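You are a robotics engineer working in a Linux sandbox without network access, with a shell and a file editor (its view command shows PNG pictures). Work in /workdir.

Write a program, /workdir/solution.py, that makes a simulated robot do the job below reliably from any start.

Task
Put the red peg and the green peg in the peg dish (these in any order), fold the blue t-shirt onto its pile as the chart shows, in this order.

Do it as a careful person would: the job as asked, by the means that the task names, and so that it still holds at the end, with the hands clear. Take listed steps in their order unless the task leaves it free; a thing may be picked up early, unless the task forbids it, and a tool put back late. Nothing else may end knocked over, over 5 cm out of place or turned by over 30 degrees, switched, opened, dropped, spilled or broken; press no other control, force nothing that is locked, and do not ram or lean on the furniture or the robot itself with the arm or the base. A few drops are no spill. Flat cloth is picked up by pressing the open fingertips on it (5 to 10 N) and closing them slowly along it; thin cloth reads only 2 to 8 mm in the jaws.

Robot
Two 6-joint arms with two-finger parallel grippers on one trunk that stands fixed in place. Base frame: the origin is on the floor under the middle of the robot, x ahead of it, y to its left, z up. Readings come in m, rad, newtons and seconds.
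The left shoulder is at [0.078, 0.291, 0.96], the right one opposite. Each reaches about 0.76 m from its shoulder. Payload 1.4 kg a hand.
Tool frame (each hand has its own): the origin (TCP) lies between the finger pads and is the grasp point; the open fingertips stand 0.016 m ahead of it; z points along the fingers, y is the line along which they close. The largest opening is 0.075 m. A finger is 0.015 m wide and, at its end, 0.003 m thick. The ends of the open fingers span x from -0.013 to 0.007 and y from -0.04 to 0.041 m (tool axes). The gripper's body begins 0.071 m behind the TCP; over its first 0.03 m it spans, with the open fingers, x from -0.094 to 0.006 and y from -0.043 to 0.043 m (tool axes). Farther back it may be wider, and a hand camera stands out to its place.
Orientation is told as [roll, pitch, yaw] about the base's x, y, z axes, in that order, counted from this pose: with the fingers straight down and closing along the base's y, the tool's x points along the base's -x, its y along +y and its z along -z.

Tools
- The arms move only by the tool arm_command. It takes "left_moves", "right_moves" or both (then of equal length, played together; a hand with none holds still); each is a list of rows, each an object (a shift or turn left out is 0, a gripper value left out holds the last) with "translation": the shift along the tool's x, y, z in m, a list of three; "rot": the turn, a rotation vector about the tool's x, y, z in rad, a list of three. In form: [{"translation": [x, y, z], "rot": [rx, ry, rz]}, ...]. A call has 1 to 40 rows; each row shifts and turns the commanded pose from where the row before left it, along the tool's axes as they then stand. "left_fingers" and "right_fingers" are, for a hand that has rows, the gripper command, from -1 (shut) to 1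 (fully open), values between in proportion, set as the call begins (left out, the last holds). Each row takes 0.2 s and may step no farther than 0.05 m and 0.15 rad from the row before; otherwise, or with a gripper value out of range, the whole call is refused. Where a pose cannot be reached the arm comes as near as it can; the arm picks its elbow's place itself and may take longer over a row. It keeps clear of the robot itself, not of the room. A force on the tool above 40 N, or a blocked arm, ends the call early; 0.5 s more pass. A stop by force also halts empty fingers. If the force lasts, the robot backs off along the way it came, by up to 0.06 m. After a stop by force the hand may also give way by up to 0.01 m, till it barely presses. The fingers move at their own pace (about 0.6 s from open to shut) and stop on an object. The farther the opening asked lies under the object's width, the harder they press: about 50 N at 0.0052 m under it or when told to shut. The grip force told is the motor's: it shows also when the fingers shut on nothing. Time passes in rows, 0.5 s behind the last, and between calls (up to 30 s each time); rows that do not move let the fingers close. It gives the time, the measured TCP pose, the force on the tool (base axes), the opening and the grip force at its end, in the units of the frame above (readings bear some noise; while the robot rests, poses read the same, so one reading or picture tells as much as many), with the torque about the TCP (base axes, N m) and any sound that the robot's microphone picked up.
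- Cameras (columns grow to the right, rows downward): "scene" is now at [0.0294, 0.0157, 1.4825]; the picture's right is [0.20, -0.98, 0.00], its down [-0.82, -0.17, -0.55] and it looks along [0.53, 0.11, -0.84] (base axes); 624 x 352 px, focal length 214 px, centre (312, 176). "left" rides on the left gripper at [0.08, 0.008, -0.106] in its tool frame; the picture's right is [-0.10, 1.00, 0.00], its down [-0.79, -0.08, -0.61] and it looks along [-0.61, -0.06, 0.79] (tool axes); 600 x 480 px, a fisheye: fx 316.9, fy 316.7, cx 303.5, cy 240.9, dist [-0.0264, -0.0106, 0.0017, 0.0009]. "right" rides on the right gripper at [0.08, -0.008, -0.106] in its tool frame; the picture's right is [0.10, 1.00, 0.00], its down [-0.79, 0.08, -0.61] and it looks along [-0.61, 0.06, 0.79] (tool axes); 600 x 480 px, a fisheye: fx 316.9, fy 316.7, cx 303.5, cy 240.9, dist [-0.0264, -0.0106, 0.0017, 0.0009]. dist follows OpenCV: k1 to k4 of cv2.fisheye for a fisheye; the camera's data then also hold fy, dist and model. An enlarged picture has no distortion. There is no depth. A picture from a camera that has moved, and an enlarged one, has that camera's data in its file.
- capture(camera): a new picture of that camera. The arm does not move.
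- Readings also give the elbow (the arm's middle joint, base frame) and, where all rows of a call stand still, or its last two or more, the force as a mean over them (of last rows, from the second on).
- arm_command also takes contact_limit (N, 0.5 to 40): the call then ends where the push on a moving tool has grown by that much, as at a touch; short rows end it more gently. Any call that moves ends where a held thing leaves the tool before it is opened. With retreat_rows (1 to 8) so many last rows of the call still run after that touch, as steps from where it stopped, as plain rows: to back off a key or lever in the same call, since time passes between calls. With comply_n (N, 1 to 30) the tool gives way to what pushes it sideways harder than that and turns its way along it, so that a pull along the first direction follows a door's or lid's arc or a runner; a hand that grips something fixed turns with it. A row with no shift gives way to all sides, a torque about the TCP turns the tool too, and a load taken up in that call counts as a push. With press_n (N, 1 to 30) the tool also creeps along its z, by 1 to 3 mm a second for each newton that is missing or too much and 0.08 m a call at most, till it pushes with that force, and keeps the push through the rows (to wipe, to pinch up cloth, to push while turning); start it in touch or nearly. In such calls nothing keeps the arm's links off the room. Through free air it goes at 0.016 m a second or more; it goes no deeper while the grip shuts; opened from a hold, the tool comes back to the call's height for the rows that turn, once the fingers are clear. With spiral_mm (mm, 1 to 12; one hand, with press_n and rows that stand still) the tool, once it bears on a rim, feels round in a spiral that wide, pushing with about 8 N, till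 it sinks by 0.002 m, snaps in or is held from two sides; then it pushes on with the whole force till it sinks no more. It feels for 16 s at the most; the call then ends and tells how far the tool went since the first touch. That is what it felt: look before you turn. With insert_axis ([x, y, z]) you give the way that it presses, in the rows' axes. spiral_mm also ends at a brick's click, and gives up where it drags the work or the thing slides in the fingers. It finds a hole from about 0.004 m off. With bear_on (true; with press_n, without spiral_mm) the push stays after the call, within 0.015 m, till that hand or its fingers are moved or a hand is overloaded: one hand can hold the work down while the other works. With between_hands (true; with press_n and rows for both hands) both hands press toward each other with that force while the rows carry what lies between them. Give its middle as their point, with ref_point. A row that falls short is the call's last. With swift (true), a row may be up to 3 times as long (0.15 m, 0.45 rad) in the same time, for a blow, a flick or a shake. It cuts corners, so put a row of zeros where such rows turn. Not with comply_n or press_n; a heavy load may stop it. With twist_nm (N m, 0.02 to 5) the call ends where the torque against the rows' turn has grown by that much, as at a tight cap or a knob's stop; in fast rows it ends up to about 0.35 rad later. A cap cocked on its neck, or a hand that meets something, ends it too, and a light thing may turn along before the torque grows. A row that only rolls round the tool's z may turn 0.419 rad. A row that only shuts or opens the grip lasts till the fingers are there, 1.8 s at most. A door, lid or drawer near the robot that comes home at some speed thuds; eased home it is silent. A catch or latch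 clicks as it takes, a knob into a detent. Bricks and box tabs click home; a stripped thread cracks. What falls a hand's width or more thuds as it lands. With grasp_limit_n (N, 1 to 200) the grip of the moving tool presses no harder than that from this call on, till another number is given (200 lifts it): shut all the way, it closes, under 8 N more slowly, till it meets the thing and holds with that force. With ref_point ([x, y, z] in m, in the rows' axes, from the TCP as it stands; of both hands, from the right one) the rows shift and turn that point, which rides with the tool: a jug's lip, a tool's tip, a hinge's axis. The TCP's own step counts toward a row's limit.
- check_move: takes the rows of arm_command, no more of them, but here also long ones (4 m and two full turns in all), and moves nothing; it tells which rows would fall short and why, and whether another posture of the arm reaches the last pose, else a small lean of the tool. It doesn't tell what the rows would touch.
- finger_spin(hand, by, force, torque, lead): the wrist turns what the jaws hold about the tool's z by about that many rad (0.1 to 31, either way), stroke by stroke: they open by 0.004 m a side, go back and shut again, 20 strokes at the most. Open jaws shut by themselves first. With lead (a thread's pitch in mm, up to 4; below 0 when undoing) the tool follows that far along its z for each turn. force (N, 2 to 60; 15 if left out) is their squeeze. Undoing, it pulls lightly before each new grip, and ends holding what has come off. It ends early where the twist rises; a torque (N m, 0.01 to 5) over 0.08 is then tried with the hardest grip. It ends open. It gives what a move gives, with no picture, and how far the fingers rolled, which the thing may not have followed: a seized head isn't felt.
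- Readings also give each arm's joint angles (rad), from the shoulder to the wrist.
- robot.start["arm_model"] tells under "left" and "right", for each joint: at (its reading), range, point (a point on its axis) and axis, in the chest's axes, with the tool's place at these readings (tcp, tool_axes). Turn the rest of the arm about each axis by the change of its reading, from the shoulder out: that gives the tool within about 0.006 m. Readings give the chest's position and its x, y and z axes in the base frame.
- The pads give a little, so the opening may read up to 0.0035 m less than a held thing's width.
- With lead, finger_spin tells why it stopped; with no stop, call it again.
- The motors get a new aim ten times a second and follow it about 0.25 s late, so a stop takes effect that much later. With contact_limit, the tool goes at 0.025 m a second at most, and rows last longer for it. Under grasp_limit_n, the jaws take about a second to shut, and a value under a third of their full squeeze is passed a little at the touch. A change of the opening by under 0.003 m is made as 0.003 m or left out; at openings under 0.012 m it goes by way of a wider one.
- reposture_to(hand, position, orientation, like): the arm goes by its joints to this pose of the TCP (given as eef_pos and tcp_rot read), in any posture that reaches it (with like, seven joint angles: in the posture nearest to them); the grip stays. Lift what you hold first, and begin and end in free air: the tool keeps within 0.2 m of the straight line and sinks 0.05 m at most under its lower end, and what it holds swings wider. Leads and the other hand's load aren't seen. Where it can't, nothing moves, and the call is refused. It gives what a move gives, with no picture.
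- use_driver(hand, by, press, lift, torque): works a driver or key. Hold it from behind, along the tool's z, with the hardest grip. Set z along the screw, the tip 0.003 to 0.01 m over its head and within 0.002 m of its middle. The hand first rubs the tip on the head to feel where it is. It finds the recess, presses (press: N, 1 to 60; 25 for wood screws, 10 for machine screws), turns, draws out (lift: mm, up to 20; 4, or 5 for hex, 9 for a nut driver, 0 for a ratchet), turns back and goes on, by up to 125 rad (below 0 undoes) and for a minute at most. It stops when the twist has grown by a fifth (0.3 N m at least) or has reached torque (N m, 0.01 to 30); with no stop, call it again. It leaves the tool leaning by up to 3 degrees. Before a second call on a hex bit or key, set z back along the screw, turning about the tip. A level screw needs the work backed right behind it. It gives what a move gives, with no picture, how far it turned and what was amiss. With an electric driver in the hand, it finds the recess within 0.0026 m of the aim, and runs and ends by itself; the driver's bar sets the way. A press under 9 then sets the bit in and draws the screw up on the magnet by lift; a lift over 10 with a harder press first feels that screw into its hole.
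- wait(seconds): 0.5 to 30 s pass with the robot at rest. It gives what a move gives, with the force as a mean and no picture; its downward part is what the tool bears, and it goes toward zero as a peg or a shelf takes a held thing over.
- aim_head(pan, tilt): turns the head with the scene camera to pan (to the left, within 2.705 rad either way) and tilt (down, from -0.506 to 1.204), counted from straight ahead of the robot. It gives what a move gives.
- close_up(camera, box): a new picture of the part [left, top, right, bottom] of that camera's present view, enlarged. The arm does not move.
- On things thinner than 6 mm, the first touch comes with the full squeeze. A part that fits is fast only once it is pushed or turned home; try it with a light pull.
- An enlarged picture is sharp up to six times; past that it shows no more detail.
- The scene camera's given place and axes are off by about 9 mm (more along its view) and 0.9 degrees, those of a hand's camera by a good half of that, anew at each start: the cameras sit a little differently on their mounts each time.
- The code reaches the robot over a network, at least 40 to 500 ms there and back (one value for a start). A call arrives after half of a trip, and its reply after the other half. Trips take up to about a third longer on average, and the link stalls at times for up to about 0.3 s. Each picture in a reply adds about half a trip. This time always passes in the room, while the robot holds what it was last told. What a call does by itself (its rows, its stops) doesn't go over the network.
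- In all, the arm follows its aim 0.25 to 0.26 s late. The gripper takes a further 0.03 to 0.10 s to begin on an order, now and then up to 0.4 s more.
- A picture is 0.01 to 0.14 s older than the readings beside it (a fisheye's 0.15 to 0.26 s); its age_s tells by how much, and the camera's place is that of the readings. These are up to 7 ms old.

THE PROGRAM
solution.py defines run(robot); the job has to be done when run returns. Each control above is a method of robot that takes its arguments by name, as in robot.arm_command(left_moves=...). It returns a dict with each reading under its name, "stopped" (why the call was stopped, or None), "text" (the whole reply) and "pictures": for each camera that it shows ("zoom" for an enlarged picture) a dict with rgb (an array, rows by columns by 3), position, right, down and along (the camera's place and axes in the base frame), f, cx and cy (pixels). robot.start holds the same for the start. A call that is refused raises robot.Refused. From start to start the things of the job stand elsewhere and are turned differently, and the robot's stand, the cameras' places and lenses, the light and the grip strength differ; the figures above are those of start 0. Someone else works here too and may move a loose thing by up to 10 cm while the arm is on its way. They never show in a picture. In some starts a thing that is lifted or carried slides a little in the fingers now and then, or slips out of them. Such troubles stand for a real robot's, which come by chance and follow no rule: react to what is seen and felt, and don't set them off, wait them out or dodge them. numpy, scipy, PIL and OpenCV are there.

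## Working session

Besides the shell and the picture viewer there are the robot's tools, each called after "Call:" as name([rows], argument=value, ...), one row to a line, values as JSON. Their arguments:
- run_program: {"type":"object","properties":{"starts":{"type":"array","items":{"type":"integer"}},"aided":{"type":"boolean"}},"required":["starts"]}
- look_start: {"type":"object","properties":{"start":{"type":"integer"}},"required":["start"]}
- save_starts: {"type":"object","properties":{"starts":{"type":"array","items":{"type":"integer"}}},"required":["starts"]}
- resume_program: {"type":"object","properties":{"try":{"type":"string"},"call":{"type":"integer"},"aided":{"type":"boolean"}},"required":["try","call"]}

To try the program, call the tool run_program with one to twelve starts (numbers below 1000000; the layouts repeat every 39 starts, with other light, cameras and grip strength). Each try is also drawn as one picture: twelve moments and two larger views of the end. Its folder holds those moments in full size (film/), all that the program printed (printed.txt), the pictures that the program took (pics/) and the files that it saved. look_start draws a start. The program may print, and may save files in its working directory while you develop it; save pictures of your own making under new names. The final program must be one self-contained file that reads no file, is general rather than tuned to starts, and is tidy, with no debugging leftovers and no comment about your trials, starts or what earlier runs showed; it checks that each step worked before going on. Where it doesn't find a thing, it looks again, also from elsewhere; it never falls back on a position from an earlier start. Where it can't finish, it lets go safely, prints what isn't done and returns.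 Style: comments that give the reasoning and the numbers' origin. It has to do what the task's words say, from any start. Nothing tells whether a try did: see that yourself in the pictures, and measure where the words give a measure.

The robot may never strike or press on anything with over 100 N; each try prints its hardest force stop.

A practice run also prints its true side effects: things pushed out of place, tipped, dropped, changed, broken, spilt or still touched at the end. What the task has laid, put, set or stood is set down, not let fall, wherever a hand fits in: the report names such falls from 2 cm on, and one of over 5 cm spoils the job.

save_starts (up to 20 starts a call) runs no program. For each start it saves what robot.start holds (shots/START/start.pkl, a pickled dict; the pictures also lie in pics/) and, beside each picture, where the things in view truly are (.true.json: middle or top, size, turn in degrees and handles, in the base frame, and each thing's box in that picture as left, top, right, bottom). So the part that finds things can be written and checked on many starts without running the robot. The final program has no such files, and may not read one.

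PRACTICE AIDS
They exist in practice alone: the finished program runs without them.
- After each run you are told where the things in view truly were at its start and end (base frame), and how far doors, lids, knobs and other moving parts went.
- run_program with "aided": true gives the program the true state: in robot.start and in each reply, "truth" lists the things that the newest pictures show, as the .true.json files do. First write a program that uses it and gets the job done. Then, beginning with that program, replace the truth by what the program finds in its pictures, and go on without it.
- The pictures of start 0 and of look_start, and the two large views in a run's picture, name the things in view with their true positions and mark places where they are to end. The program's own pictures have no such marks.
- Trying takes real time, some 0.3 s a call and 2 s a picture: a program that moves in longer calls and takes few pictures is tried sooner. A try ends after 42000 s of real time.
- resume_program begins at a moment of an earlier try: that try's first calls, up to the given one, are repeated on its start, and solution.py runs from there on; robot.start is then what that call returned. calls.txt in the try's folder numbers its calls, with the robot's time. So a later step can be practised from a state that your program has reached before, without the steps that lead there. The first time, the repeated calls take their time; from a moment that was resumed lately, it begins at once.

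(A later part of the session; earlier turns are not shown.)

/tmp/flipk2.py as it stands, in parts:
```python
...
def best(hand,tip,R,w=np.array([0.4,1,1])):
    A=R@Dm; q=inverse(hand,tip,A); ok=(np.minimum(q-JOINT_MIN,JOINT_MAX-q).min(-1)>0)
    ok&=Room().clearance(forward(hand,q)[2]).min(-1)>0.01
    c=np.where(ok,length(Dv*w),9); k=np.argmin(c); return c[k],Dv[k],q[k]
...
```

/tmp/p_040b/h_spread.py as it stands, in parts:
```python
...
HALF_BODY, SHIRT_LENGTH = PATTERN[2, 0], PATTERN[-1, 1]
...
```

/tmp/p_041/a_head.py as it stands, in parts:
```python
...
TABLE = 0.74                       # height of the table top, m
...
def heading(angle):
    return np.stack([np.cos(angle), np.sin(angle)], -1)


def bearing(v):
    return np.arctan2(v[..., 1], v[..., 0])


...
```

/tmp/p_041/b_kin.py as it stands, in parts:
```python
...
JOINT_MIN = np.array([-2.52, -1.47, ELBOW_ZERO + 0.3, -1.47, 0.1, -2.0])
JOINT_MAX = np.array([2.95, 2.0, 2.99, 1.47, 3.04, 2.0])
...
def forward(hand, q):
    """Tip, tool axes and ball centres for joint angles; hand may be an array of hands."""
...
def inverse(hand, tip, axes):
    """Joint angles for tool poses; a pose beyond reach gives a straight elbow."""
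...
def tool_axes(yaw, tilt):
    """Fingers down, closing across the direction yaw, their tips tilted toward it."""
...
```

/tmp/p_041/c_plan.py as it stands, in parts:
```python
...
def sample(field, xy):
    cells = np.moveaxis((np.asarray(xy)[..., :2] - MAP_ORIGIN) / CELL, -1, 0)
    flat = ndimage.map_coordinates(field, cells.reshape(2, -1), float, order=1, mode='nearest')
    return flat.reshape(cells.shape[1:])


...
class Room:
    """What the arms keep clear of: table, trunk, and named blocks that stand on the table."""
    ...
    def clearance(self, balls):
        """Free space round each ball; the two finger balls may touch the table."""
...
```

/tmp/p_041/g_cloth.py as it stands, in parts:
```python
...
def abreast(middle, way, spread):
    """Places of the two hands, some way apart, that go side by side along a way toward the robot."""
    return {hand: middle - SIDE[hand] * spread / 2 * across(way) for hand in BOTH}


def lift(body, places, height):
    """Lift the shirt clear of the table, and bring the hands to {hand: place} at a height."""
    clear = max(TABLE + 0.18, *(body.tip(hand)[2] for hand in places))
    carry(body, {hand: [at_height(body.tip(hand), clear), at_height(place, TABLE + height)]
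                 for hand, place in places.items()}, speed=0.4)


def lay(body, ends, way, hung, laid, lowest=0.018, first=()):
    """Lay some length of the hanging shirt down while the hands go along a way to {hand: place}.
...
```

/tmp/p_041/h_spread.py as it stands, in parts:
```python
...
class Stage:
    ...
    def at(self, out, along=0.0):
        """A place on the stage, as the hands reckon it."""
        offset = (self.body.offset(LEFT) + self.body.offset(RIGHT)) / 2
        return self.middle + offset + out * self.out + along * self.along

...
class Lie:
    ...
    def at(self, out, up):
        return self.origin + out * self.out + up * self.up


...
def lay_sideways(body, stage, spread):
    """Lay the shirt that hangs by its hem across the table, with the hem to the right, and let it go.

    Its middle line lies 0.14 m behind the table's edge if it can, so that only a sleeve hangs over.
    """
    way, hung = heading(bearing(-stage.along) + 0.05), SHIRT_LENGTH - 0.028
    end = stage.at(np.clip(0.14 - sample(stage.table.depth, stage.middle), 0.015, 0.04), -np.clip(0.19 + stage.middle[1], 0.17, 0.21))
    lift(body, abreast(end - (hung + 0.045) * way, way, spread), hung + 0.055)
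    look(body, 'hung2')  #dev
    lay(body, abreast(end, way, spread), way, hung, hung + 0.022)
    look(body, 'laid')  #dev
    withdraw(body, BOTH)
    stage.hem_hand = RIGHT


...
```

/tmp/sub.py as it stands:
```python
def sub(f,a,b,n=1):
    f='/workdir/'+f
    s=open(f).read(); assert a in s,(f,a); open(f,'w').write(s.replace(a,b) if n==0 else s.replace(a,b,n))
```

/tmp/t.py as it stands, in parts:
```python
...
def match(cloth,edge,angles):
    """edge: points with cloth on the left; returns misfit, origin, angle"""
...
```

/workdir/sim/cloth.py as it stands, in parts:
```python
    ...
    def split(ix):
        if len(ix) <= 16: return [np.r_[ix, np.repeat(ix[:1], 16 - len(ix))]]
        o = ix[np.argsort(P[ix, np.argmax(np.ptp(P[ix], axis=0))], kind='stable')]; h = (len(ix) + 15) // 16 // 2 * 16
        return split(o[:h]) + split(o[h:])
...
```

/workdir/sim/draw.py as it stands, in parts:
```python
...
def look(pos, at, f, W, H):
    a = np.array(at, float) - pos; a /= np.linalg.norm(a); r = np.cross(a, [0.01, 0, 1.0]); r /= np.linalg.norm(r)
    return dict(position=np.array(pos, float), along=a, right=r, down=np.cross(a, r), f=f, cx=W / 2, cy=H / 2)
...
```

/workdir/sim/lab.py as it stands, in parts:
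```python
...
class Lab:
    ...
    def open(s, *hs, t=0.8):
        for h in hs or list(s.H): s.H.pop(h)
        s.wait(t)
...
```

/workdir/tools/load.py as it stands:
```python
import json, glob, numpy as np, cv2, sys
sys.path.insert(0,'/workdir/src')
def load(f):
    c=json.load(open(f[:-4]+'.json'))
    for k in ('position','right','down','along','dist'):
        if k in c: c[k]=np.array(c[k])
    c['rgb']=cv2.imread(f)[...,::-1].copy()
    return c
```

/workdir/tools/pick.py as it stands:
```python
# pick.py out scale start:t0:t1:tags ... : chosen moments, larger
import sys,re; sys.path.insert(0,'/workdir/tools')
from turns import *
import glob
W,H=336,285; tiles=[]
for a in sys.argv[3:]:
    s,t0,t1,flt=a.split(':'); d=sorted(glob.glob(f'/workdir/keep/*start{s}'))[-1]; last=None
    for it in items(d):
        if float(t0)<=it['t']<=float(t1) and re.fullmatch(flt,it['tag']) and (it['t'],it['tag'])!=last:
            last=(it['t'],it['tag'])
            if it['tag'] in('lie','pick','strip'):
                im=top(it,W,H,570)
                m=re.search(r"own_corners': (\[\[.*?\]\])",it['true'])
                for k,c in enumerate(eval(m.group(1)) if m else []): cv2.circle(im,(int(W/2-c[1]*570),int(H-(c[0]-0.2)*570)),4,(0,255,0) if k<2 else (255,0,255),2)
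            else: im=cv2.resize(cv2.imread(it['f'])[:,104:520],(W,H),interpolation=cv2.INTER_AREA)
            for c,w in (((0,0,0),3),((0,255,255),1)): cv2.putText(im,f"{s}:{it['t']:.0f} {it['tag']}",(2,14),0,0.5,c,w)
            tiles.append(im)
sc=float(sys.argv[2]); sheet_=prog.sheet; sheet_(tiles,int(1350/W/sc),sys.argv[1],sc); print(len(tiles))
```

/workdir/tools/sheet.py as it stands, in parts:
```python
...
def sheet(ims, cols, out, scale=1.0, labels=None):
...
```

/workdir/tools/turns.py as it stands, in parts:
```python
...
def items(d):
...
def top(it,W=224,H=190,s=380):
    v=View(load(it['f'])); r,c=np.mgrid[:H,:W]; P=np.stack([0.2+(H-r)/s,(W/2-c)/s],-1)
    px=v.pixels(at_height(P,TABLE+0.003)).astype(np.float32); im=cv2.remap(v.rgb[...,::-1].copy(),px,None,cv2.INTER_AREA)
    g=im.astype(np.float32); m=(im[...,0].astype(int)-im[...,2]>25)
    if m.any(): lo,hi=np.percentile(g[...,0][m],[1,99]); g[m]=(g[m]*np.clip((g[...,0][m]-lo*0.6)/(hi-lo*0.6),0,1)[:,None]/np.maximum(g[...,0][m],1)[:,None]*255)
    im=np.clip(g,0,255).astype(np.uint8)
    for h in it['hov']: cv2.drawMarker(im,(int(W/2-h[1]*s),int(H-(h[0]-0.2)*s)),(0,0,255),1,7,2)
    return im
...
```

View /workdir/view/a.png

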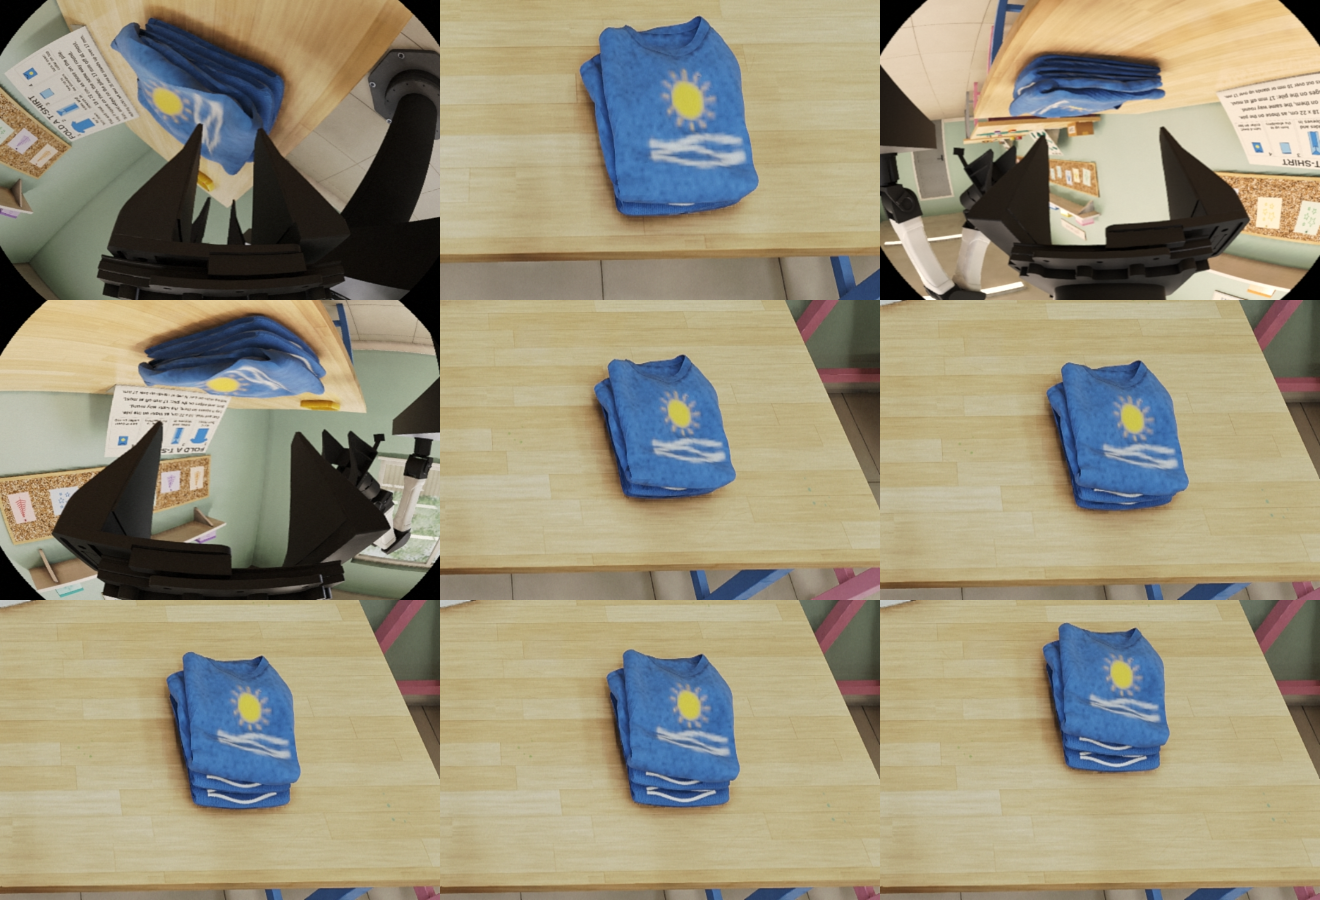

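```bash
cd /workdir; awk '/TRUE ONPILE/{f=1} f' keep/041_start160/log.txt | sed -n 18,75p | cut -c1-170; sed -n 60,101p p/b_kin.py; cat tools/dry.py | head -70
```

```text
      r p=[ 0.373 -0.05   0.861] F=[-4.0, -3.7, -0.3] w=0.0749
   # lag mm [-1.  4.  1.] mrad [-5.  9. -6. 12. 10. -5.]
   # lead fault 0.0009
238 t=406.5 cpu 0.0 real 124 arm_command right_moves=25
      r p=[ 0.462 -0.267  0.861] F=[0.3, 0.6, -1.0] w=0.0749
   # lag mm [-1.  0. -7.] mrad [  1. -20.   2.   1.   6.   7.]
   # transit fault 0.0
239 t=409.5 cpu 0.1 real 15 arm_command right_moves=10 swift=True
      r p=[ 0.161 -0.473  1.041] F=[1.0, -0.1, 0.8] w=0.0749
   # lag mm [ 0. -4.  1.] mrad [ -3. -13.  14.   1.  -9.  12.]
240 t=None cpu 0.0 real 2 close_up camera=scene box=[341, 124, 487, 251]
   # pile [ 0.477 -0.364] 3.1966 misfit 0.007
   # push pile side 0 slant 0.125 way 0.042 turn -3.6055 expect [ 0.519 -0.357] hand 1 opening 0.075 short None
   # transit fault 0.0016
241 t=412.7 cpu 0.9 real 11 arm_command right_moves=5 right_fingers=1.0 swift=True
      r p=[ 0.325 -0.357  0.862] F=[3.1, -1.8, 1.2] w=0.0749
   # lag mm [-3. -2.  2.] mrad [  5.   8.   6. -22.  -9.  -0.]
   # lead fault 0.0022
242 t=417.0 cpu 0.1 real 235 arm_command right_moves=17
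      r p=[ 0.383 -0.347  0.856] F=[-0.4, -0.3, -2.2] w=0.0749
   # lag mm [-1. -4. -9.] mrad [  7. -29.  -4.  18.  -8.   6.]
   # transit fault 0.0
243 t=419.0 cpu 0.1 real 32 arm_command right_moves=5 swift=True
      r p=[ 0.16  -0.465  1.045] F=[-1.5, 0.7, -2.8] w=0.0749
   # lag mm [-1.  6.  3.] mrad [-12.   4.  11. -28.  -3.  -1.]
244 t=None cpu 0.0 real 3 close_up camera=scene box=[335, 121, 479, 245]
   # pile [ 0.483 -0.363] 2.4558 misfit 0.0078
   # push pile side 0 slant 0.125 way 0.042 turn -3.6055 expect [ 0.524 -0.358] hand 1 opening 0.075 short 0.03
   # transit fault 0.0014
245 t=422.2 cpu 0.8 real 12 arm_command right_moves=5 right_fingers=1.0 swift=True
      r p=[ 0.336 -0.353  0.862] F=[3.9, -1.0, 0.8] w=0.0749
   # lag mm [3. 0. 1.] mrad [ -9. -20.  29. -21. -12. -16.]
   # lead fault 0.0018
246 t=426.8 cpu 0.0 real 100 arm_command right_moves=19
      r p=[ 0.413 -0.339  0.858] F=[-0.2, 0.0, -2.5] w=0.0749
   # lag mm [-7.  1. -7.] mrad [ -8.   4. -31.  19. -16.   1.]
   # transit fault 0.0
247 t=428.8 cpu 0.1 real 16 arm_command right_moves=5 swift=True
      r p=[ 0.159 -0.47   1.041] F=[1.4, -0.2, -2.5] w=0.0749
   # lag mm [-2.  0. -2.] mrad [ 3. -1. -6. -1. -1. 11.]
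248 t=None cpu 0.0 real 3 close_up camera=scene box=[335, 120, 479, 243]
   # pile [ 0.492 -0.362] 0.9989 misfit 0.0098
   # push pile side 0 slant 0.125 way 0.0318 turn -2.7354 expect [ 0.524 -0.358] hand 1 opening 0.075 short 0.03
   # transit fault 0.0009
249 t=431.7 cpu 0.8 real 9 arm_command right_moves=4 right_fingers=1.0 swift=True
      r p=[ 0.343 -0.349  0.858] F=[0.8, -1.1, 0.7] w=0.0749
   # lag mm [ 1. -1. -3.] mrad [ -2. -19.   9.  -0. -10.  -8.]
   # lead fault 0.0014
250 t=436.1 cpu 0.0 real 51 arm_command right_moves=18
      r p=[ 0.415 -0.343  0.856] F=[0.4, -0.3, -2.2] w=0.0749
   # lag mm [ -5.  -4. -10.] mrad [  7. -16. -21.  23.  -8.   3.]
   # transit fault 0.0
251 t=438.1 cpu 0.1 real 12 arm_command right_moves=5 swift=True
      r p=[ 0.159 -0.473  1.038] F=[-0.4, 0.2, -2.1] w=0.0749
   # lag mm [-2. -3. -5.] mrad [  8.  -9. -12.  12.  -4.  13.]
252 t=None cpu 0.0 real 3 close_up camera=scene box=[335, 120, 479, 243]
   # pile [ 0.494 -0.362] -0.3042 misfit 0.01
   # push pile side 0 slant 0.125 way 0.0318 turn 0.0 expect [ 0.525 -0.358] hand 1 opening 0.075 short 0.03
    side, wrist = SIDE[hand], tip - axes @ WRIST_TO_TIP - WAIST[hand]
    azimuth, x, z = bearing(wrist), axes[..., 0], axes[..., 2]
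    out = at_height(heading(azimuth), 0.0)
    pitch = wrap(np.arctan2(np.sum(z * out, -1), z[..., 2]) - 2.0) + 2.0
    lean = np.arcsin(np.clip(np.sum(z * np.cross(UP, out), -1), -1, 1))
    back = np.cos(pitch)[..., None] * out - np.sin(pitch)[..., None] * UP
    roll = np.arctan2(np.sum(x * np.cross(z, back), -1), np.sum(x * back, -1))
    far = length(wrist[..., :2]) - SHOULDER - WRIST * np.sin(pitch)
    high = wrist[..., 2] - WRIST * np.cos(pitch)
    bend = np.arccos(np.clip((far ** 2 + high ** 2 - UPPER_ARM ** 2 - FOREARM ** 2)
                             / (2 * UPPER_ARM * FOREARM), -1, 1))
    shoulder = np.arctan2(far, high) - np.arctan2(FOREARM * np.sin(bend),
                                                  UPPER_ARM + FOREARM * np.cos(bend))
    elbow = bend + ELBOW_ZERO
    return np.stack([-side * azimuth, shoulder, elbow, pitch - shoulder - elbow,
                     np.pi / 2 + side * lean, -side * roll], -1)


def tool_axes(yaw, tilt):
    """Fingers down, closing across the direction yaw, their tips tilted toward it."""
    yaw, tilt = np.broadcast_arrays(yaw, tilt)
    toward = at_height(heading(yaw), 0.0)
    y = np.cross(UP, toward)
    z = np.sin(tilt)[..., None] * toward - np.cos(tilt)[..., None] * UP
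    return np.stack([np.cross(y, z), y, z], -1)


def turned(axes, angle):
    return Rotation.from_rotvec(angle * UP).as_matrix() @ axes


def leaned(axes, lean):
    """Tool axes turned so that the wrist moves toward a level vector, by its length in rad."""
    return Rotation.from_rotvec(at_height(across(lean), 0.0)).as_matrix() @ axes


def pressing(hand, q, force):
    """The joint command that makes the soft arm at q push straight down with that force."""
    probes = forward(hand, q + 1e-4 * np.vstack([np.zeros(6), np.eye(6)]))[0][:, 2]
    return q - force * (probes[1:] - probes[0]) / 1e-4 / STIFFNESS


# kinematics only: the folding steps on ideal cloth maps
import sys,pickle,types; sys.path.insert(0,'/workdir/tools'); import prog, numpy as np
G={}; prog.use(G,'y'); globals().update({k:v for k,v in G.items() if not k.startswith('__')})
LOG=[]
def note(*a): LOG.append(a)
for k in ('look','tell','peek','slabs','on_pile'): G[k]=lambda *a,**k:None
G['note']=note; G['seen_shift']=lambda *a:np.zeros(2)
LAY=pickle.load(open('/workdir/sim/layouts.pkl','rb'))
class Dry(Body):
    def __init__(s):
        s.room=Room(); s.aim=PARK.copy(); s.offsets=([np.zeros(2)],[np.zeros(2)]); s.pinched=[DOWN,DOWN]; s.w=[0.075,0.075]; s.paths=[]; s.reading={'stopped':None}
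    def pose(s,h): return forward(h,s.aim[h])[:2]
    def joints(s): return s.aim.copy()
    def opening(s,h): return s.w[h] or 0.004
    def force(s,h): return np.array([0,0,6.0])
    def play(s,path,hands,speed=0,opening=None,**o):
        s.paths.append(np.array(path)); 
        for h in hands: s.aim[h]=path[-1][h]
        return True
    def fingers(s,hands,opening,**o):
        for h in hands: s.w[h]=opening
    def press(s,targets,force,opening=None):
        s.lead({h:p+np.outer([0.025,0.012,0],UP) for h,p in targets.items()})
    def slide(s,paths,*a):
        for h,p in paths.items(): s.aim[h]=p[-1]
        return {h:np.zeros(3) for h in paths}
    def hand_view(s,h): return None
    def scene(s,r=None): return None
def rect(m,a,size): return polygon(placed(CORNERS*size,np.array(m[:2],float),a))
class DBox(Box):
    def locate(s):
        s.map=s.cover=rect(s.middle,s.angle,s.size); s.body.room.put(s.name,s.map,s.top)
    def drag(s,cost):
        s.middle,s.angle=s.best_pose(cost); note('drag',s.middle,np.degrees(s.angle),float(cost(s.middle,s.angle))); s.locate()
    def push(s,cost,free): s.drag(cost)
def world(n):
    L=LAY[n]; b=Dry(); t=types.SimpleNamespace(); a,d=L['front']; t.depth=MAP_POINTS@heading(a)-d; c=L['chart']
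    t.chart=rect(np.array(c[:2])+0.05*heading(c[2]),c[2],np.array([0.12,0.42])); b.room.put('chart',t.chart,TABLE+0.27)
    t.dish=rect(L['dish'],L['dish'][2],DISH_SIZE); G['Box']=DBox
    G['find_pile']=lambda b,t:DBox(b,'pile',None,PILE_SIZE,PILE_TOP,np.array(L['pile'][:2]),wrap(L['pile'][2]+np.pi/2))
    st=Stage(b,t); st.view=types.SimpleNamespace(blue=0,light=0,on_level=lambda *a:(np.ones(MAP_SHAPE,bool),np.zeros(MAP_SHAPE))); st.shirt=lambda h=0:st.cloth; st.cloth=np.zeros(MAP_SHAPE,bool); st.clear(); return b,st
def shape(st,hem_hand,skew,pts,shift=0.0):
    out=heading(bearing(st.out)+skew); up=-SIDE[hem_hand]*across(out); o=st.at(shift+0.015,min(0.03,np.sqrt(0.56**2-(st.middle[0]-0.135)**2)-0.48)*SIDE[hem_hand])-0.197*up
    o=o+st.out*np.clip(sample(distance_to(st.table.chart),o+0.245*out+0.3*up)-0.05,-0.027,0)
    return polygon([o+a*out+b*up for a,b in pts])
HALF=[tuple(p) for p in PATTERN]+[(0,0.40),(-0.052,0.423),(-0.099,0.40),(-0.099,0)]
STRIP=[(0.08,0),(0.08,0.40),(0.052,0.423),(0,0.40),(-0.052,0.423),(-0.099,0.40),(-0.099,0)]
PACK=[(0.085,0.205),(0.085,0.42),(-0.1,0.42),(-0.1,0.205)]
def step(b,f):
    LOG.clear(); b.aim=PARK.copy()
    b.refusal=''
    try: f(); r=''
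    except Trouble as e: r=str(e)
    fl=[a[1] for a in LOG if 'fault' in a[0]]
    gp=[a[1] for a in LOG if a[0]=='pair gap']; hv=[(round(a[4]),round(a[6],2)) for a in LOG if a[0]=='hover']
    mg=min((arm_gaps(*np.moveaxis(forward(BOTH,p)[2],1,0)).min() for p in b.paths),default=0); b.last=list(b.paths); b.paths.clear()
    return ' '.join(f'{1000*x:.0f}' if x>0.009 else '.' for x in fl)+' gap '+' '.join(f'{1000*x:.0f}' for x in gp)+f' min {1000*mg:.0f} '+str(hv[-2:])+r
def run(n,hem,skew,which='tfhp'):
    skew=skew*SIDE[hem]
    b,st=world(n); G['hanging']=lambda *a:(0.3,0.3,True); out=[]
    lie=Lie(shape(st,hem,skew,HALF),st)
    if 't' in which: out.append(step(b,lambda:turn_over(b,st,lie)))
    st.cloth=lie.cloth
    if 'f' in which: out.append(step(b,lambda:fold_far_side(b,st)))
    st.cloth=shape(st,hem,skew,STRIP)
    if 'h' in which: out.append(step(b,lambda:fold_hem_up(b,st,lie)))
    st.cloth=shape(st,hem,skew,PACK)
    def drawn(body,start,goal,*a):
        r=draw(body,start,goal,*a); st.cloth=rect(goal[0],goal[1],np.array([0.215,0.19])); return r
    G['draw']=drawn
```

```bash
cd /workdir; cat /tmp/dside.py; grep -B12 -A6 "stopped\|40 N" keep/041_start186/log.txt | cut -c1-230 | head -50; grep -n -B14 "SLIP" keep/041_start163/log.txt | cut -c1-200 | grep -v "lag mm" | head -60; grep -h "# stage" keep/041*/log.txt
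```

```text
import sys; sys.path.insert(0,'/workdir/tools')
from dry import *
def job(n,slant,out,along,spread):
    b,st=world(n); G.update(SLANT=slant,OUT=out,ALONG=along)
    st.cloth=polygon([st.at(a,c) for a,c in ((-0.1,-0.2),(-0.02,-0.15),(0.2,-0.15),(0.2,0.15),(-0.02,0.15),(-0.1,0.2))])
    def f():
        take_hem(b,st); lift(b,abreast(st.at(0.16),-st.out,spread),0.48); LOG.clear(); b.paths.clear(); lay_sideways(b,st,spread)
    r=step(b,f); q=b.last[1][-1]; t,ax,_=forward(BOTH,q)
    return f'{n} mid {st.middle.round(2)} {slant} {out} {along} {spread}: {r} tips {t[:,:2].round(2).tolist()} tilt {np.arccos(-ax[:,2,2]).round(2)}'
if __name__=='__main__':
    from multiprocessing import Pool
    import itertools
    for r in Pool(2).starmap(job,list(itertools.product(*eval(sys.argv[1])))): print(r)
   # ROUND end newer 0 median 0.438
   # lead fault 0.0044
 72 t=137.0 cpu 0.1 real 69 arm_command left_moves=6 right_moves=6 swift=True
      l p=[0.271 0.239 1.206] F=[0.4, -2.2, 0.9] w=0.0029
      r p=[0.514 0.236 1.178] F=[-4.6, -5.7, -2.4] w=0.0036
   # lag mm [2. 3. 4.] [-6. -1. -7.] mrad [13. -5. 15.  4. -3. 24.] [ -0.  35. -55. -14.  23.  -7.]
 73 t=None cpu 0.0 real 15 close_up camera=scene box=[64, 59, 372, 232]
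   # TRUE hung2 {'own_corners': [[0.539, 0.226, 1.177], [0.282, 0.238, 1.176], [0.234, 0.274, 0.831], [0.527, 0.216, 0.85]], 'neck': [0.416, 0.268, 0.768], 'lies_open': 0.13, 'top_z': 1.187, 'size': None, 'centre': [0.404, 0.249, 
   # lead fault 0.0028
 74 t=141.8 cpu 0.3 real 124 arm_command left_moves=13 right_moves=13 swift=True
      l p=[ 0.314 -0.196  0.779] F=[0.8, -0.2, -0.6] w=0.0029
      r p=[ 0.54  -0.191  0.775] F=[-1.3, -1.4, -1.2] w=0.0036
      !! stopped in row 13 (left hand): the force on the tool passed its limit at 40 N (the readings are from after the stop); the commanded pose is now the measured one
   # lag mm [ 0. -0.  0.] [ 0. -0. -0.] mrad [0. 0. 0. 0. 0. 0.] [0. 0. 0. 0. 0. 0.]
 75 t=None cpu 0.0 real 15 close_up camera=scene box=[259, 120, 479, 244]
   # TRUE laid {'own_corners': [[0.541, -0.216, 0.754], [0.322, -0.183, 0.755], [0.268, 0.098, 0.659], [0.541, 0.107, 0.742]], 'neck': [0.424, 0.189, 0.742], 'lies_open': 0.67, 'top_z': 0.781, 'size': None, 'centre': [0.425, -0.00
 76 t=144.2 cpu 0.0 real 35 arm_command left_moves=3 left_fingers=-0.2 right_moves=3 right_fingers=-0.2
      l p=[ 0.316 -0.199  0.787] F=[-1.5, 2.2, 0.1] w=0.0299
      r p=[ 0.542 -0.19   0.777] F=[-0.9, 0.3, -0.6] w=0.0295
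628-   # lead fault 0.0021
629-165 t=255.8 cpu 0.0 real 20 arm_command left_moves=2
630-      l p=[0.392 0.059 0.842] F=[-0.5, 0.3, -2.1] w=0.0304
632-   # transit fault 0.0
633-166 t=257.9 cpu 0.1 real 45 arm_command left_moves=7 swift=True
634-      l p=[0.163 0.475 1.04 ] F=[0.5, -0.3, -0.5] w=0.0304
636-167 t=None cpu 0.0 real 5 close_up camera=scene box=[185, 116, 439, 250]
637-   # TRUE seen {'own_corners': [[0.305, -0.047, 0.696], [0.33, -0.075, 0.757], [0.326, 0.003, 0.697], [0.408, 0.077, 0.761]], 'neck': [0.403, 0.031, 0.752], 'lies_open': 0.14, 'top_z': 0.854, 'siz
638-   # pair gap -0.0311 cost 6.678
639-   # pair gap -0.0311 cost 8.748
640-   # pair gap -0.0311 cost 10.818
641:   # SLIP the cloth is out of reach
--
748-   # lead fault 0.0003
749-194 t=301.8 cpu 0.0 real 38 arm_command right_moves=2
750-      r p=[ 0.396 -0.111  0.832] F=[-1.2, -2.1, -0.7] w=0.0299
752-   # transit fault 0.0
753-195 t=304.0 cpu 0.1 real 69 arm_command right_moves=7 swift=True
754-      r p=[ 0.162 -0.469  1.043] F=[0.9, -0.2, 1.1] w=0.0299
756-196 t=None cpu 0.0 real 6 close_up camera=scene box=[185, 116, 439, 250]
757-   # TRUE seen {'own_corners': [[0.327, 0.206, 0.695], [0.324, 0.185, 0.79], [0.254, 0.006, 0.546], [0.327, 0.124, 0.469]], 'neck': [0.266, 0.028, 0.437], 'lies_open': 0.16, 'top_z': 0.847, 'size'
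758-   # pair gap -0.0334 cost 7.4152
759-   # pair gap -0.0334 cost 9.4852
760-   # pair gap -0.0334 cost 11.5552
761:   # SLIP the cloth is out of reach
   # stage [0.39 0.  ] -0.0 cost 0.0357
   # stage [0.44 0.  ] -0.0 cost 0.1259
   # stage [0.38  0.015] -0.0 cost 0.0325
   # stage [0.38 0.  ] -0.0 cost 0.0243
   # stage [0.38 0.  ] -0.0 cost 0.0243
   # stage [0.38 0.  ] -0.0 cost 0.0243
   # stage [0.38 0.  ] -0.0 cost 0.0243
   # stage [0.38 0.  ] -0.0 cost 0.0273
   # stage [ 0.38 -0.03] -0.0 cost 0.0397
   # stage [0.39 0.  ] -0.0 cost 0.0447
   # stage [0.38 0.  ] -0.0 cost 0.0243
   # stage [0.38  0.015] -0.0 cost 0.0389
```

```bash
cd /workdir; python tools/pick.py view/a.png 0.66 163:60:400:'lie|pick|hung' ; python - <<'E'
import sys; sys.path.insert(0,'/workdir/tools'); import prog, numpy as np
G=globals(); prog.use(G,'c')
for z in (0.018,0.03,0.05):
  for tilt in (0,0.45,0.7,0.9,1.1,1.3):
    r=np.arange(0.3,0.85,0.002); best=[]
    for spin in (0,np.pi/2,np.pi):
        ax=tool_axes(0.0,tilt)@Rotation.from_rotvec([0,0,spin]).as_matrix()
        q=inverse(0,np.c_[0.06+r,0.3+0*r,TABLE+z+0*r],ax); ok=((q>JOINT_MIN)&(q<JOINT_MAX))[:,:5].all(1)
        free=Room().clearance(forward(0,q)[2]).min(-1)
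        best.append((round(r[ok].max(),3),round(free[ok][-1],3)))
    print(z,tilt,best)
E
```

```text
23
0.018 0 [(np.float64(0.482), np.float64(0.049)), (np.float64(0.524), np.float64(0.049)), (np.float64(0.57), np.float64(0.049))]
0.018 0.45 [(np.float64(0.6), np.float64(0.053)), (np.float64(0.638), np.float64(0.042)), (np.float64(0.68), np.float64(0.032))]
0.018 0.7 [(np.float64(0.66), np.float64(0.042)), (np.float64(0.692), np.float64(0.033)), (np.float64(0.728), np.float64(0.017))]
0.018 0.9 [(np.float64(0.702), np.float64(0.013)), (np.float64(0.726), np.float64(0.024)), (np.float64(0.752), np.float64(-0.002))]
0.018 1.1 [(np.float64(0.736), np.float64(-0.016)), (np.float64(0.748), np.float64(0.013)), (np.float64(0.762), np.float64(-0.028))]
0.018 1.3 [(np.float64(0.756), np.float64(-0.044)), (np.float64(0.758), np.float64(-0.004)), (np.float64(0.756), np.float64(-0.052))]
0.03 0 [(np.float64(0.482), np.float64(0.061)), (np.float64(0.524), np.float64(0.061)), (np.float64(0.57), np.float64(0.061))]
0.03 0.45 [(np.float64(0.598), np.float64(0.065)), (np.float64(0.638), np.float64(0.054)), (np.float64(0.68), np.float64(0.044))]
0.03 0.7 [(np.float64(0.66), np.float64(0.054)), (np.float64(0.692), np.float64(0.045)), (np.float64(0.728), np.float64(0.029))]
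0.03 0.9 [(np.float64(0.702), np.float64(0.025)), (np.float64(0.728), np.float64(0.036)), (np.float64(0.754), np.float64(0.01))]
0.03 1.1 [(np.float64(0.736), np.float64(-0.004)), (np.float64(0.75), np.float64(0.025)), (np.float64(0.766), np.float64(-0.016))]
0.03 1.3 [(np.float64(0.758), np.float64(-0.032)), (np.float64(0.76), np.float64(0.008)), (np.float64(0.762), np.float64(-0.04))]
0.05 0 [(np.float64(0.478), np.float64(0.081)), (np.float64(0.52), np.float64(0.081)), (np.float64(0.566), np.float64(0.081))]
0.05 0.45 [(np.float64(0.596), np.float64(0.085)), (np.float64(0.636), np.float64(0.074)), (np.float64(0.678), np.float64(0.064))]
0.05 0.7 [(np.float64(0.658), np.float64(0.074)), (np.float64(0.692), np.float64(0.065)), (np.float64(0.728), np.float64(0.049))]
0.05 0.9 [(np.float64(0.702), np.float64(0.045)), (np.float64(0.728), np.float64(0.056)), (np.float64(0.756), np.float64(0.03))]
0.05 1.1 [(np.float64(0.738), np.float64(0.016)), (np.float64(0.754), np.float64(0.045)), (np.float64(0.77), np.float64(0.004))]
0.05 1.3 [(np.float64(0.762), np.float64(-0.012)), (np.float64(0.764), np.float64(0.028)), (np.float64(0.768), np.float64(-0.02))]
```

View /workdir/view/a.png

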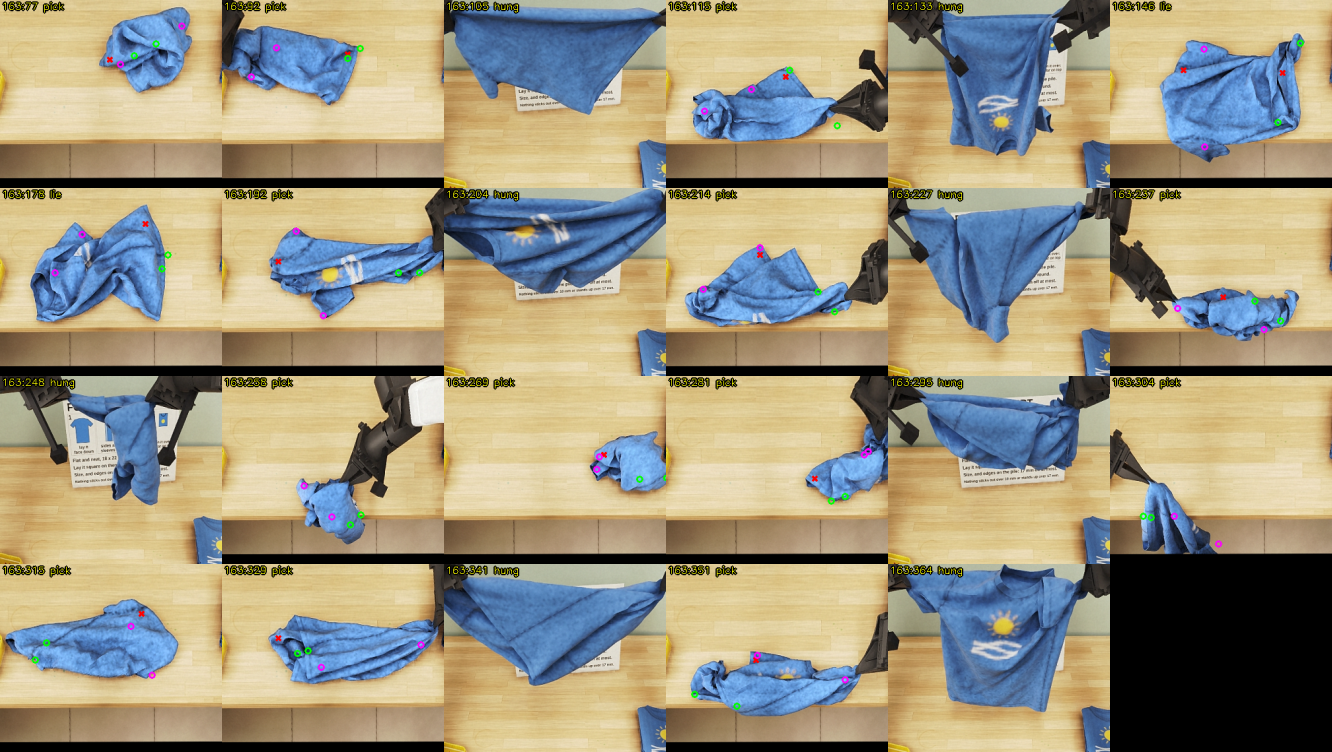

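```bash
cd /workdir; export PYTHONPATH=/tmp; python - <<'E'
from sub import sub
sub('p/h_spread.py','''    way, hung = heading(bearing(-stage.along) + 0.05), SHIRT_LENGTH - 0.028
    end = stage.at(np.clip(0.14 - sample(stage.table.depth, stage.middle), 0.015, 0.04), -np.clip(0.19 + stage.middle[1], 0.17, 0.21))
    lift(body, abreast(end - (hung + 0.045) * way, way, spread), hung + 0.055)
    look(body, 'hung2')  #dev
    lay(body, abreast(end, way, spread), way, hung, hung + 0.022)
''','''    way, hung = heading(bearing(-stage.along) + SLANT), SHIRT_LENGTH - 0.028
    end = stage.at(np.clip(0.14 - sample(stage.table.depth, stage.middle), 0.015, 0.04) + OUT, -np.clip(0.19 + stage.middle[1], 0.17, 0.21) + ALONG)
    lift(body, abreast(end - (hung + 0.045) * way, -way, spread), hung + 0.055)
    look(body, 'hung2')  #dev
    lay(body, abreast(end, -way, spread), way, hung, hung + 0.022, 0.028)
''',1)
E
time python /tmp/dside.py "((19,4,7,25),(0.05,),(0.0,),(0.0,0.04),(0.24,0.28))"
```

```text
Traceback (most recent call last):
  File "/tmp/dside.py", line 2, in <module>
    from dry import *
  File "/workdir/tools/dry.py", line 2, in <module>
    import sys,pickle,types; sys.path.insert(0,'/workdir/tools'); import prog, numpy as np
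                                                                  ^^^^^^^^^^^^^^^^^^^^^^^^
  File "/workdir/tools/prog.py", line 1, in <module>
    import glob,sys,json,numpy as np,cv2
ModuleNotFoundError: No module named 'cv2'

real	0m0.265s
user	0m0.331s
sys	0m0.034s
```

```bash
cd /workdir; time python /tmp/dside.py "((19,4,7,25),(0.05,),(0.0,),(0.0,0.04),(0.24,0.28))"
```

```text
19 mid [0.38 0.  ] 0.05 0.0 0.0 0.24: . . . . gap  min 16 [] tips [[0.51, -0.18], [0.28, -0.2]] tilt [0.47 0.21]
19 mid [0.38 0.  ] 0.05 0.0 0.0 0.28: 12 . . . gap  min 18 [] tips [[0.53, -0.18], [0.25, -0.2]] tilt [0.63 0.57]
19 mid [0.38 0.  ] 0.05 0.0 0.04 0.24: . . . . gap  min 18 [] tips [[0.51, -0.14], [0.28, -0.16]] tilt [0.35 0.15]
19 mid [0.38 0.  ] 0.05 0.0 0.04 0.28: 23 . . . gap  min 16 [] tips [[0.53, -0.14], [0.26, -0.16]] tilt [0.44 0.25]
4 mid [0.39 0.  ] 0.05 0.0 0.0 0.24: . . . . gap  min 30 [] tips [[0.54, -0.18], [0.3, -0.2]] tilt [0.89 0.08]
4 mid [0.39 0.  ] 0.05 0.0 0.0 0.28: . . . . gap  min 25 [] tips [[0.56, -0.18], [0.28, -0.2]] tilt [0.93 0.13]
4 mid [0.39 0.  ] 0.05 0.0 0.04 0.24: . . . . gap  min 21 [] tips [[0.54, -0.14], [0.3, -0.16]] tilt [0.85 0.07]
4 mid [0.39 0.  ] 0.05 0.0 0.04 0.28: . . . . gap  min 29 [] tips [[0.56, -0.14], [0.28, -0.16]] tilt [0.86 0.07]
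7 mid [0.44 0.  ] 0.05 0.0 0.0 0.24: . . . . gap  min 28 [] tips [[0.59, -0.18], [0.35, -0.2]] tilt [0.92 0.42]
7 mid [0.44 0.  ] 0.05 0.0 0.0 0.28: . . . . gap  min 33 [] tips [[0.61, -0.18], [0.33, -0.2]] tilt [0.99 0.47]
7 mid [0.44 0.  ] 0.05 0.0 0.04 0.24: . . . . gap  min 32 [] tips [[0.59, -0.14], [0.35, -0.16]] tilt [0.89 0.45]
7 mid [0.44 0.  ] 0.05 0.0 0.04 0.28: . . . . gap  min 29 [] tips [[0.61, -0.14], [0.33, -0.16]] tilt [0.84 0.46]
25 mid [ 0.38 -0.01] 0.05 0.0 0.0 0.24: . . . . gap  min 20 [] tips [[0.51, -0.18], [0.27, -0.2]] tilt [0.48 0.45]
25 mid [ 0.38 -0.01] 0.05 0.0 0.0 0.28: . . . . gap  min 20 [] tips [[0.53, -0.18], [0.25, -0.2]] tilt [0.8  0.73]
25 mid [ 0.38 -0.01] 0.05 0.0 0.04 0.24: 16 . . . gap  min 18 [] tips [[0.51, -0.14], [0.28, -0.16]] tilt [0.36 0.11]
25 mid [ 0.38 -0.01] 0.05 0.0 0.04 0.28: 19 . . . gap  min 18 [] tips [[0.53, -0.14], [0.26, -0.16]] tilt [0.41 0.11]
real	0m15.046s
user	0m25.806s
sys	0m0.609s
```

```bash
cd /workdir; cat > /tmp/hg.py <<'E'
import sys,re,numpy as np
for d in sys.argv[1:]:
    L=open(d+'/log.txt').read().split('\n'); t=0
    for i,l in enumerate(L):
        m=re.match(r' *\d+ t=([\d.]+)',l)
        if m: t=float(m.group(1))
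        if '# hung' in l and 'profile' in l:
            pr=np.array([float(x) for x in re.search(r'profile \[(.*?)\]',l).group(1).split()]); sp=float(l.split()[-1])-0.015
            tr=next((x for x in L[i:i+4] if 'TRUE hung' in x),''); rd=next((x for x in L[i:i+5] if 'ROUND' in x),'x x ?').split()[2]
            m=re.search(r"own_corners': (\[\[.*?\]\]).*?'neck': (\[.*?\])",tr); z=[round(1.22-c[2],2) for c in eval(m.group(1))]+[round(1.22-eval(m.group(2))[2],2)] if m else ''
            a=np.percentile(pr,[50,62,85,98])
            if a[1]>0.24: print(d[-3:],f'{t:.0f}',rd[:4],f'sp {sp:.3f}',a.round(3),f'd {a[2]-a[1]:.3f}',z)
E
python /tmp/hg.py keep/041* | sort -k3,3 -k5,5n; cat > /tmp/th.py <<'E'
import sys,re; sys.path.insert(0,'/workdir/tools')
from turns import *
tiles=[]
for d in sys.argv[1:]:
    its=items(d)
    for k,it in enumerate(its):
        if it['tag']=='pick' and len(it['hov'])==2 and k and its[k-1]['tag']=='laid':
            im=top(it,266,230,520); cv2.putText(im,f"{d[-3:]}:{it['t']:.0f}",(2,14),0,0.5,(0,255,255),1); tiles.append(im); print(it['f'],it['hov'])
prog.sheet(tiles,5,'/workdir/view/a.png',1)
E
python /tmp/th.py keep/041*; for s in 164 171 176; do grep -A12 "ROUND cuffs" keep/041_start$s/log.txt >/dev/null; done; grep -h -A45 "ROUND cuffs" keep/041*/log.txt | grep -E "hover|reads" | cut -c1-70 | paste - - - | head -20
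```

```text
180 368 cuff sp 0.386 [0.346 0.35  0.367 0.393] d 0.017 [0.35, 0.33, -0.01, 0.08, 0.01]
186 359 cuff sp 0.389 [0.36  0.362 0.371 0.378] d 0.009 [0.34, 0.36, 0.01, 0.04, 0.01]
176 320 cuff sp 0.393 [0.314 0.318 0.331 0.334] d 0.013 [0.33, 0.31, -0.03, -0.01, 0.05]
164 319 cuff sp 0.405 [0.35  0.358 0.359 0.364] d 0.001 [0.3, 0.32, 0.0, -0.04, 0.05]
164 103 cuff sp 0.406 [0.302 0.305 0.314 0.318] d 0.009 [0.26, 0.29, 0.02, -0.02, 0.03]
164 211 cuff sp 0.410 [0.338 0.342 0.35  0.352] d 0.008 [0.29, 0.32, -0.01, -0.04, 0.06]
171 191 cuff sp 0.415 [0.338 0.35  0.358 0.368] d 0.008 [0.31, 0.32, -0.01, 0.0, 0.05]
193 120 cuff sp 0.424 [0.284 0.289 0.314 0.33 ] d 0.025 [0.27, 0.31, -0.02, -0.0, 0.08]
167 138 cuff sp 0.429 [0.286 0.309 0.318 0.332] d 0.009 [0.29, 0.3, 0.0, 0.02, 0.04]
192 296 cuff sp 0.433 [0.214 0.338 0.343 0.346] d 0.005 [0.34, 0.32, -0.01, 0.0, 0.06]
171 94 cuff sp 0.438 [0.31  0.314 0.323 0.332] d 0.009 [0.28, 0.31, 0.01, 0.02, 0.07]
175 91 cuff sp 0.438 [0.168 0.26  0.262 0.268] d 0.002 [0.28, 0.3, 0.01, -0.0, 0.05]
192 112 cuff sp 0.442 [0.214 0.302 0.306 0.312] d 0.004 [0.3, 0.3, -0.0, 0.04, 0.07]
176 200 cuff sp 0.452 [0.296 0.305 0.314 0.316] d 0.009 [0.3, 0.31, -0.03, -0.01, 0.06]
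160 128 cuff sp 0.458 [0.224 0.309 0.314 0.316] d 0.005 [0.28, 0.29, 0.02, 0.02, 0.05]
181 135 cuff sp 0.459 [0.204 0.333 0.342 0.35 ] d 0.009 [0.32, 0.32, -0.01, -0.0, 0.08]
163 248 diag sp 0.149 [0.11  0.243 0.279 0.3  ] d 0.036 [0.17, 0.1, 0.26, -0.02, 0.12]
193 320 diag sp 0.292 [0.262 0.273 0.284 0.303] d 0.011 [0.26, 0.27, 0.05, -0.02, 0.06]
171 339 diag sp 0.305 [0.34  0.342 0.404 0.42 ] d 0.062 [0.29, 0.01, -0.01, 0.44, 0.22]
181 110 diag sp 0.311 [0.33  0.345 0.389 0.421] d 0.044 [0.28, 0.05, -0.01, 0.42, 0.23]
163 364 diag sp 0.342 [0.346 0.357 0.359 0.38 ] d 0.002 [0.32, 0.33, -0.0, -0.0, -0.01]
180 246 diag sp 0.362 [0.274 0.317 0.357 0.397] d 0.040 [0.14, 0.07, 0.35, 0.01, 0.24]
176 172 diag sp 0.370 [0.214 0.276 0.343 0.372] d 0.067 [0.08, 0.12, 0.38, -0.01, 0.23]
180 310 end sp 0.196 [0.39  0.411 0.439 0.454] d 0.028 [0.32, 0.42, 0.25, 0.0, 0.03]
163 133 end sp 0.215 [0.41  0.431 0.439 0.455] d 0.008 [-0.02, -0.01, 0.35, 0.28, 0.39]
171 131 end sp 0.231 [0.384 0.389 0.404 0.436] d 0.015 [-0.02, 0.03, 0.33, 0.3, 0.39]
186 397 end sp 0.235 [0.39  0.406 0.415 0.428] d 0.009 [-0.0, 0.04, 0.35, 0.31, 0.4]
180 403 end sp 0.244 [0.434 0.438 0.454 0.47 ] d 0.016 [0.01, 0.0, 0.32, 0.33, 0.41]
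186 133 end sp 0.251 [0.436 0.442 0.443 0.46 ] d 0.001 [0.0, 0.02, 0.38, 0.33, 0.42]
164 137 end sp 0.252 [0.398 0.405 0.415 0.426] d 0.009 [-0.04, -0.01, 0.32, 0.28, 0.36]
167 164 end sp 0.253 [0.442 0.448 0.471 0.478] d 0.022 [0.02, 0.0, 0.35, 0.36, 0.42]
160 168 end sp 0.254 [0.39  0.414 0.422 0.422] d 0.008 [-0.0, -0.02, 0.31, 0.35, 0.4]
181 156 end sp 0.264 [0.446 0.446 0.454 0.461] d 0.008 [0.0, -0.0, 0.36, 0.35, 0.42]
192 335 end sp 0.266 [0.376 0.382 0.394 0.4  ] d 0.012 [-0.0, -0.03, 0.31, 0.36, 0.39]
192 145 end sp 0.270 [0.402 0.405 0.415 0.422] d 0.009 [0.0, 0.01, 0.32, 0.35, 0.4]
164 350 end sp 0.271 [0.4   0.408 0.414 0.428] d 0.006 [-0.04, -0.02, 0.31, 0.31, 0.37]
176 358 end sp 0.273 [0.352 0.368 0.378 0.388] d 0.010 [-0.02, 0.0, 0.21, 0.33, 0.36]
175 114 end sp 0.277 [0.374 0.374 0.386 0.393] d 0.012 [-0.01, -0.01, 0.34, 0.33, 0.41]
176 233 end sp 0.278 [0.386 0.386 0.391 0.405] d 0.005 [-0.02, -0.04, 0.31, 0.33, 0.38]
171 217 end sp 0.282 [0.41  0.41  0.426 0.432] d 0.016 [0.01, -0.02, 0.33, 0.35, 0.4]
193 145 end sp 0.282 [0.394 0.394 0.403 0.412] d 0.009 [-0.03, -0.01, 0.34, 0.32, 0.4]
193 366 end sp 0.282 [0.396 0.402 0.406 0.415] d 0.004 [-0.03, -0.01, 0.34, 0.31, 0.4]
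186 285 end sp 0.293 [0.364 0.381 0.395 0.406] d 0.013 [0.39, 0.29, -0.03, 0.17, -0.0]
180 156 end sp 0.294 [0.336 0.356 0.4   0.424] d 0.044 [0.02, -0.02, 0.31, 0.32, 0.4]
164 240 end sp 0.300 [0.396 0.401 0.41  0.419] d 0.009 [-0.03, 0.0, 0.33, 0.32, 0.38]
164 190 swap sp 0.438 [0.17  0.244 0.299 0.308] d 0.055 [0.17, 0.03, 0.29, -0.05, 0.18]
keep/041_start160/pics/104_zoom.png [[0.562, 0.11], [0.526, -0.152]]
keep/041_start164/pics/100_zoom.png [[0.456, 0.236], [0.514, -0.026]]
keep/041_start164/pics/187_zoom.png [[0.48, 0.196], [0.518, -0.07]]
keep/041_start164/pics/272_zoom.png [[0.512, 0.198], [0.51, -0.072]]
keep/041_start167/pics/110_zoom.png [[0.572, 0.104], [0.554, -0.162]]
keep/041_start171/pics/084_zoom.png [[0.562, 0.072], [0.524, -0.186]]
keep/041_start171/pics/158_zoom.png [[0.538, 0.142], [0.564, -0.132]]
keep/041_start175/pics/083_zoom.png [[0.58, 0.098], [0.546, -0.18]]
keep/041_start176/pics/154_zoom.png [[0.524, 0.14], [0.522, -0.146]]
keep/041_start176/pics/232_zoom.png [[0.546, 0.15], [0.54, -0.134]]
keep/041_start180/pics/286_zoom.png [[0.584, 0.136], [0.602, -0.13]]
keep/041_start181/pics/128_zoom.png [[0.554, 0.124], [0.566, -0.142]]
keep/041_start186/pics/234_zoom.png [[0.608, 0.108], [0.622, -0.16]]
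keep/041_start192/pics/092_zoom.png [[0.57, 0.082], [0.538, -0.184]]
keep/041_start192/pics/217_zoom.png [[0.538, 0.132], [0.542, -0.142]]
keep/041_start193/pics/102_zoom.png [[0.522, 0.1], [0.484, -0.164]]
   # hover 0 [0.562 0.11 ] closing -45.0 tilt 0.15	   # hover 1 [ 0.526 -0.152] closing 39.4222 tilt 0.0	   # hover 0 [0.456 0.236] closing 140.5778 tilt 0.0
   # hover 1 [ 0.514 -0.026] closing -129.4222 tilt 0.075	   # hover 0 [0.48  0.196] closing 140.5778 tilt 0.0	   # hover 1 [ 0.518 -0.07 ] closing -142.2793 tilt 0.0
   # hover 0 [0.512 0.198] closing 122.1429 tilt 0.0	   # hover 1 [ 0.51  -0.072] closing 32.1429 tilt 0.0	   # hover 0 [0.572 0.104] closing 77.9936 tilt 0.3
   # hover 1 [ 0.554 -0.162] closing -154.9822 tilt 0.0	   # hover 0 [0.562 0.072] closing -50.5778 tilt 0.15	   # hover 1 [ 0.524 -0.186] closing 39.4222 tilt 0.0
   # hover 0 [0.538 0.142] closing 147.8571 tilt 0.075	   # hover 1 [ 0.564 -0.132] closing -147.8571 tilt 0.15	   # hover 0 [0.58  0.098] closing -50.5778 tilt 0.075
   # hover 1 [ 0.546 -0.18 ] closing 39.4222 tilt 0.0	   # hover 0 [0.524 0.14 ] closing 122.1429 tilt 0.0	   # hover 1 [ 0.522 -0.146] closing 57.8571 tilt 0.0
   # hover 0 [0.546 0.15 ] closing 122.1429 tilt 0.0	   # hover 1 [ 0.54  -0.134] closing 39.4222 tilt 0.0	   # hover 0 [0.584 0.136] closing -45.0 tilt 0.225
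   # hover 1 [ 0.602 -0.13 ] closing 77.9936 tilt 0.45	   # hover 0 [0.554 0.124] closing 140.5778 tilt 0.225	   # hover 1 [ 0.566 -0.142] closing -147.8571 tilt 0.15
   # hover 0 [0.608 0.108] closing 64.2857 tilt 0.45	   # hover 1 [ 0.622 -0.16 ] closing 128.5714 tilt 0.45	   # hover 0 [0.57  0.082] closing -45.0 tilt 0.225
   # hover 1 [ 0.538 -0.184] closing 76.2921 tilt 0.075	   # hover 0 [0.538 0.132] closing 103.7079 tilt 0.075	   # hover 1 [ 0.542 -0.142] closing 57.8571 tilt 0.0
   # hover 0 [0.522 0.1  ] closing 129.4222 tilt 0.075	   # hover 1 [ 0.484 -0.164] closing 76.2921 tilt 0.0	
```

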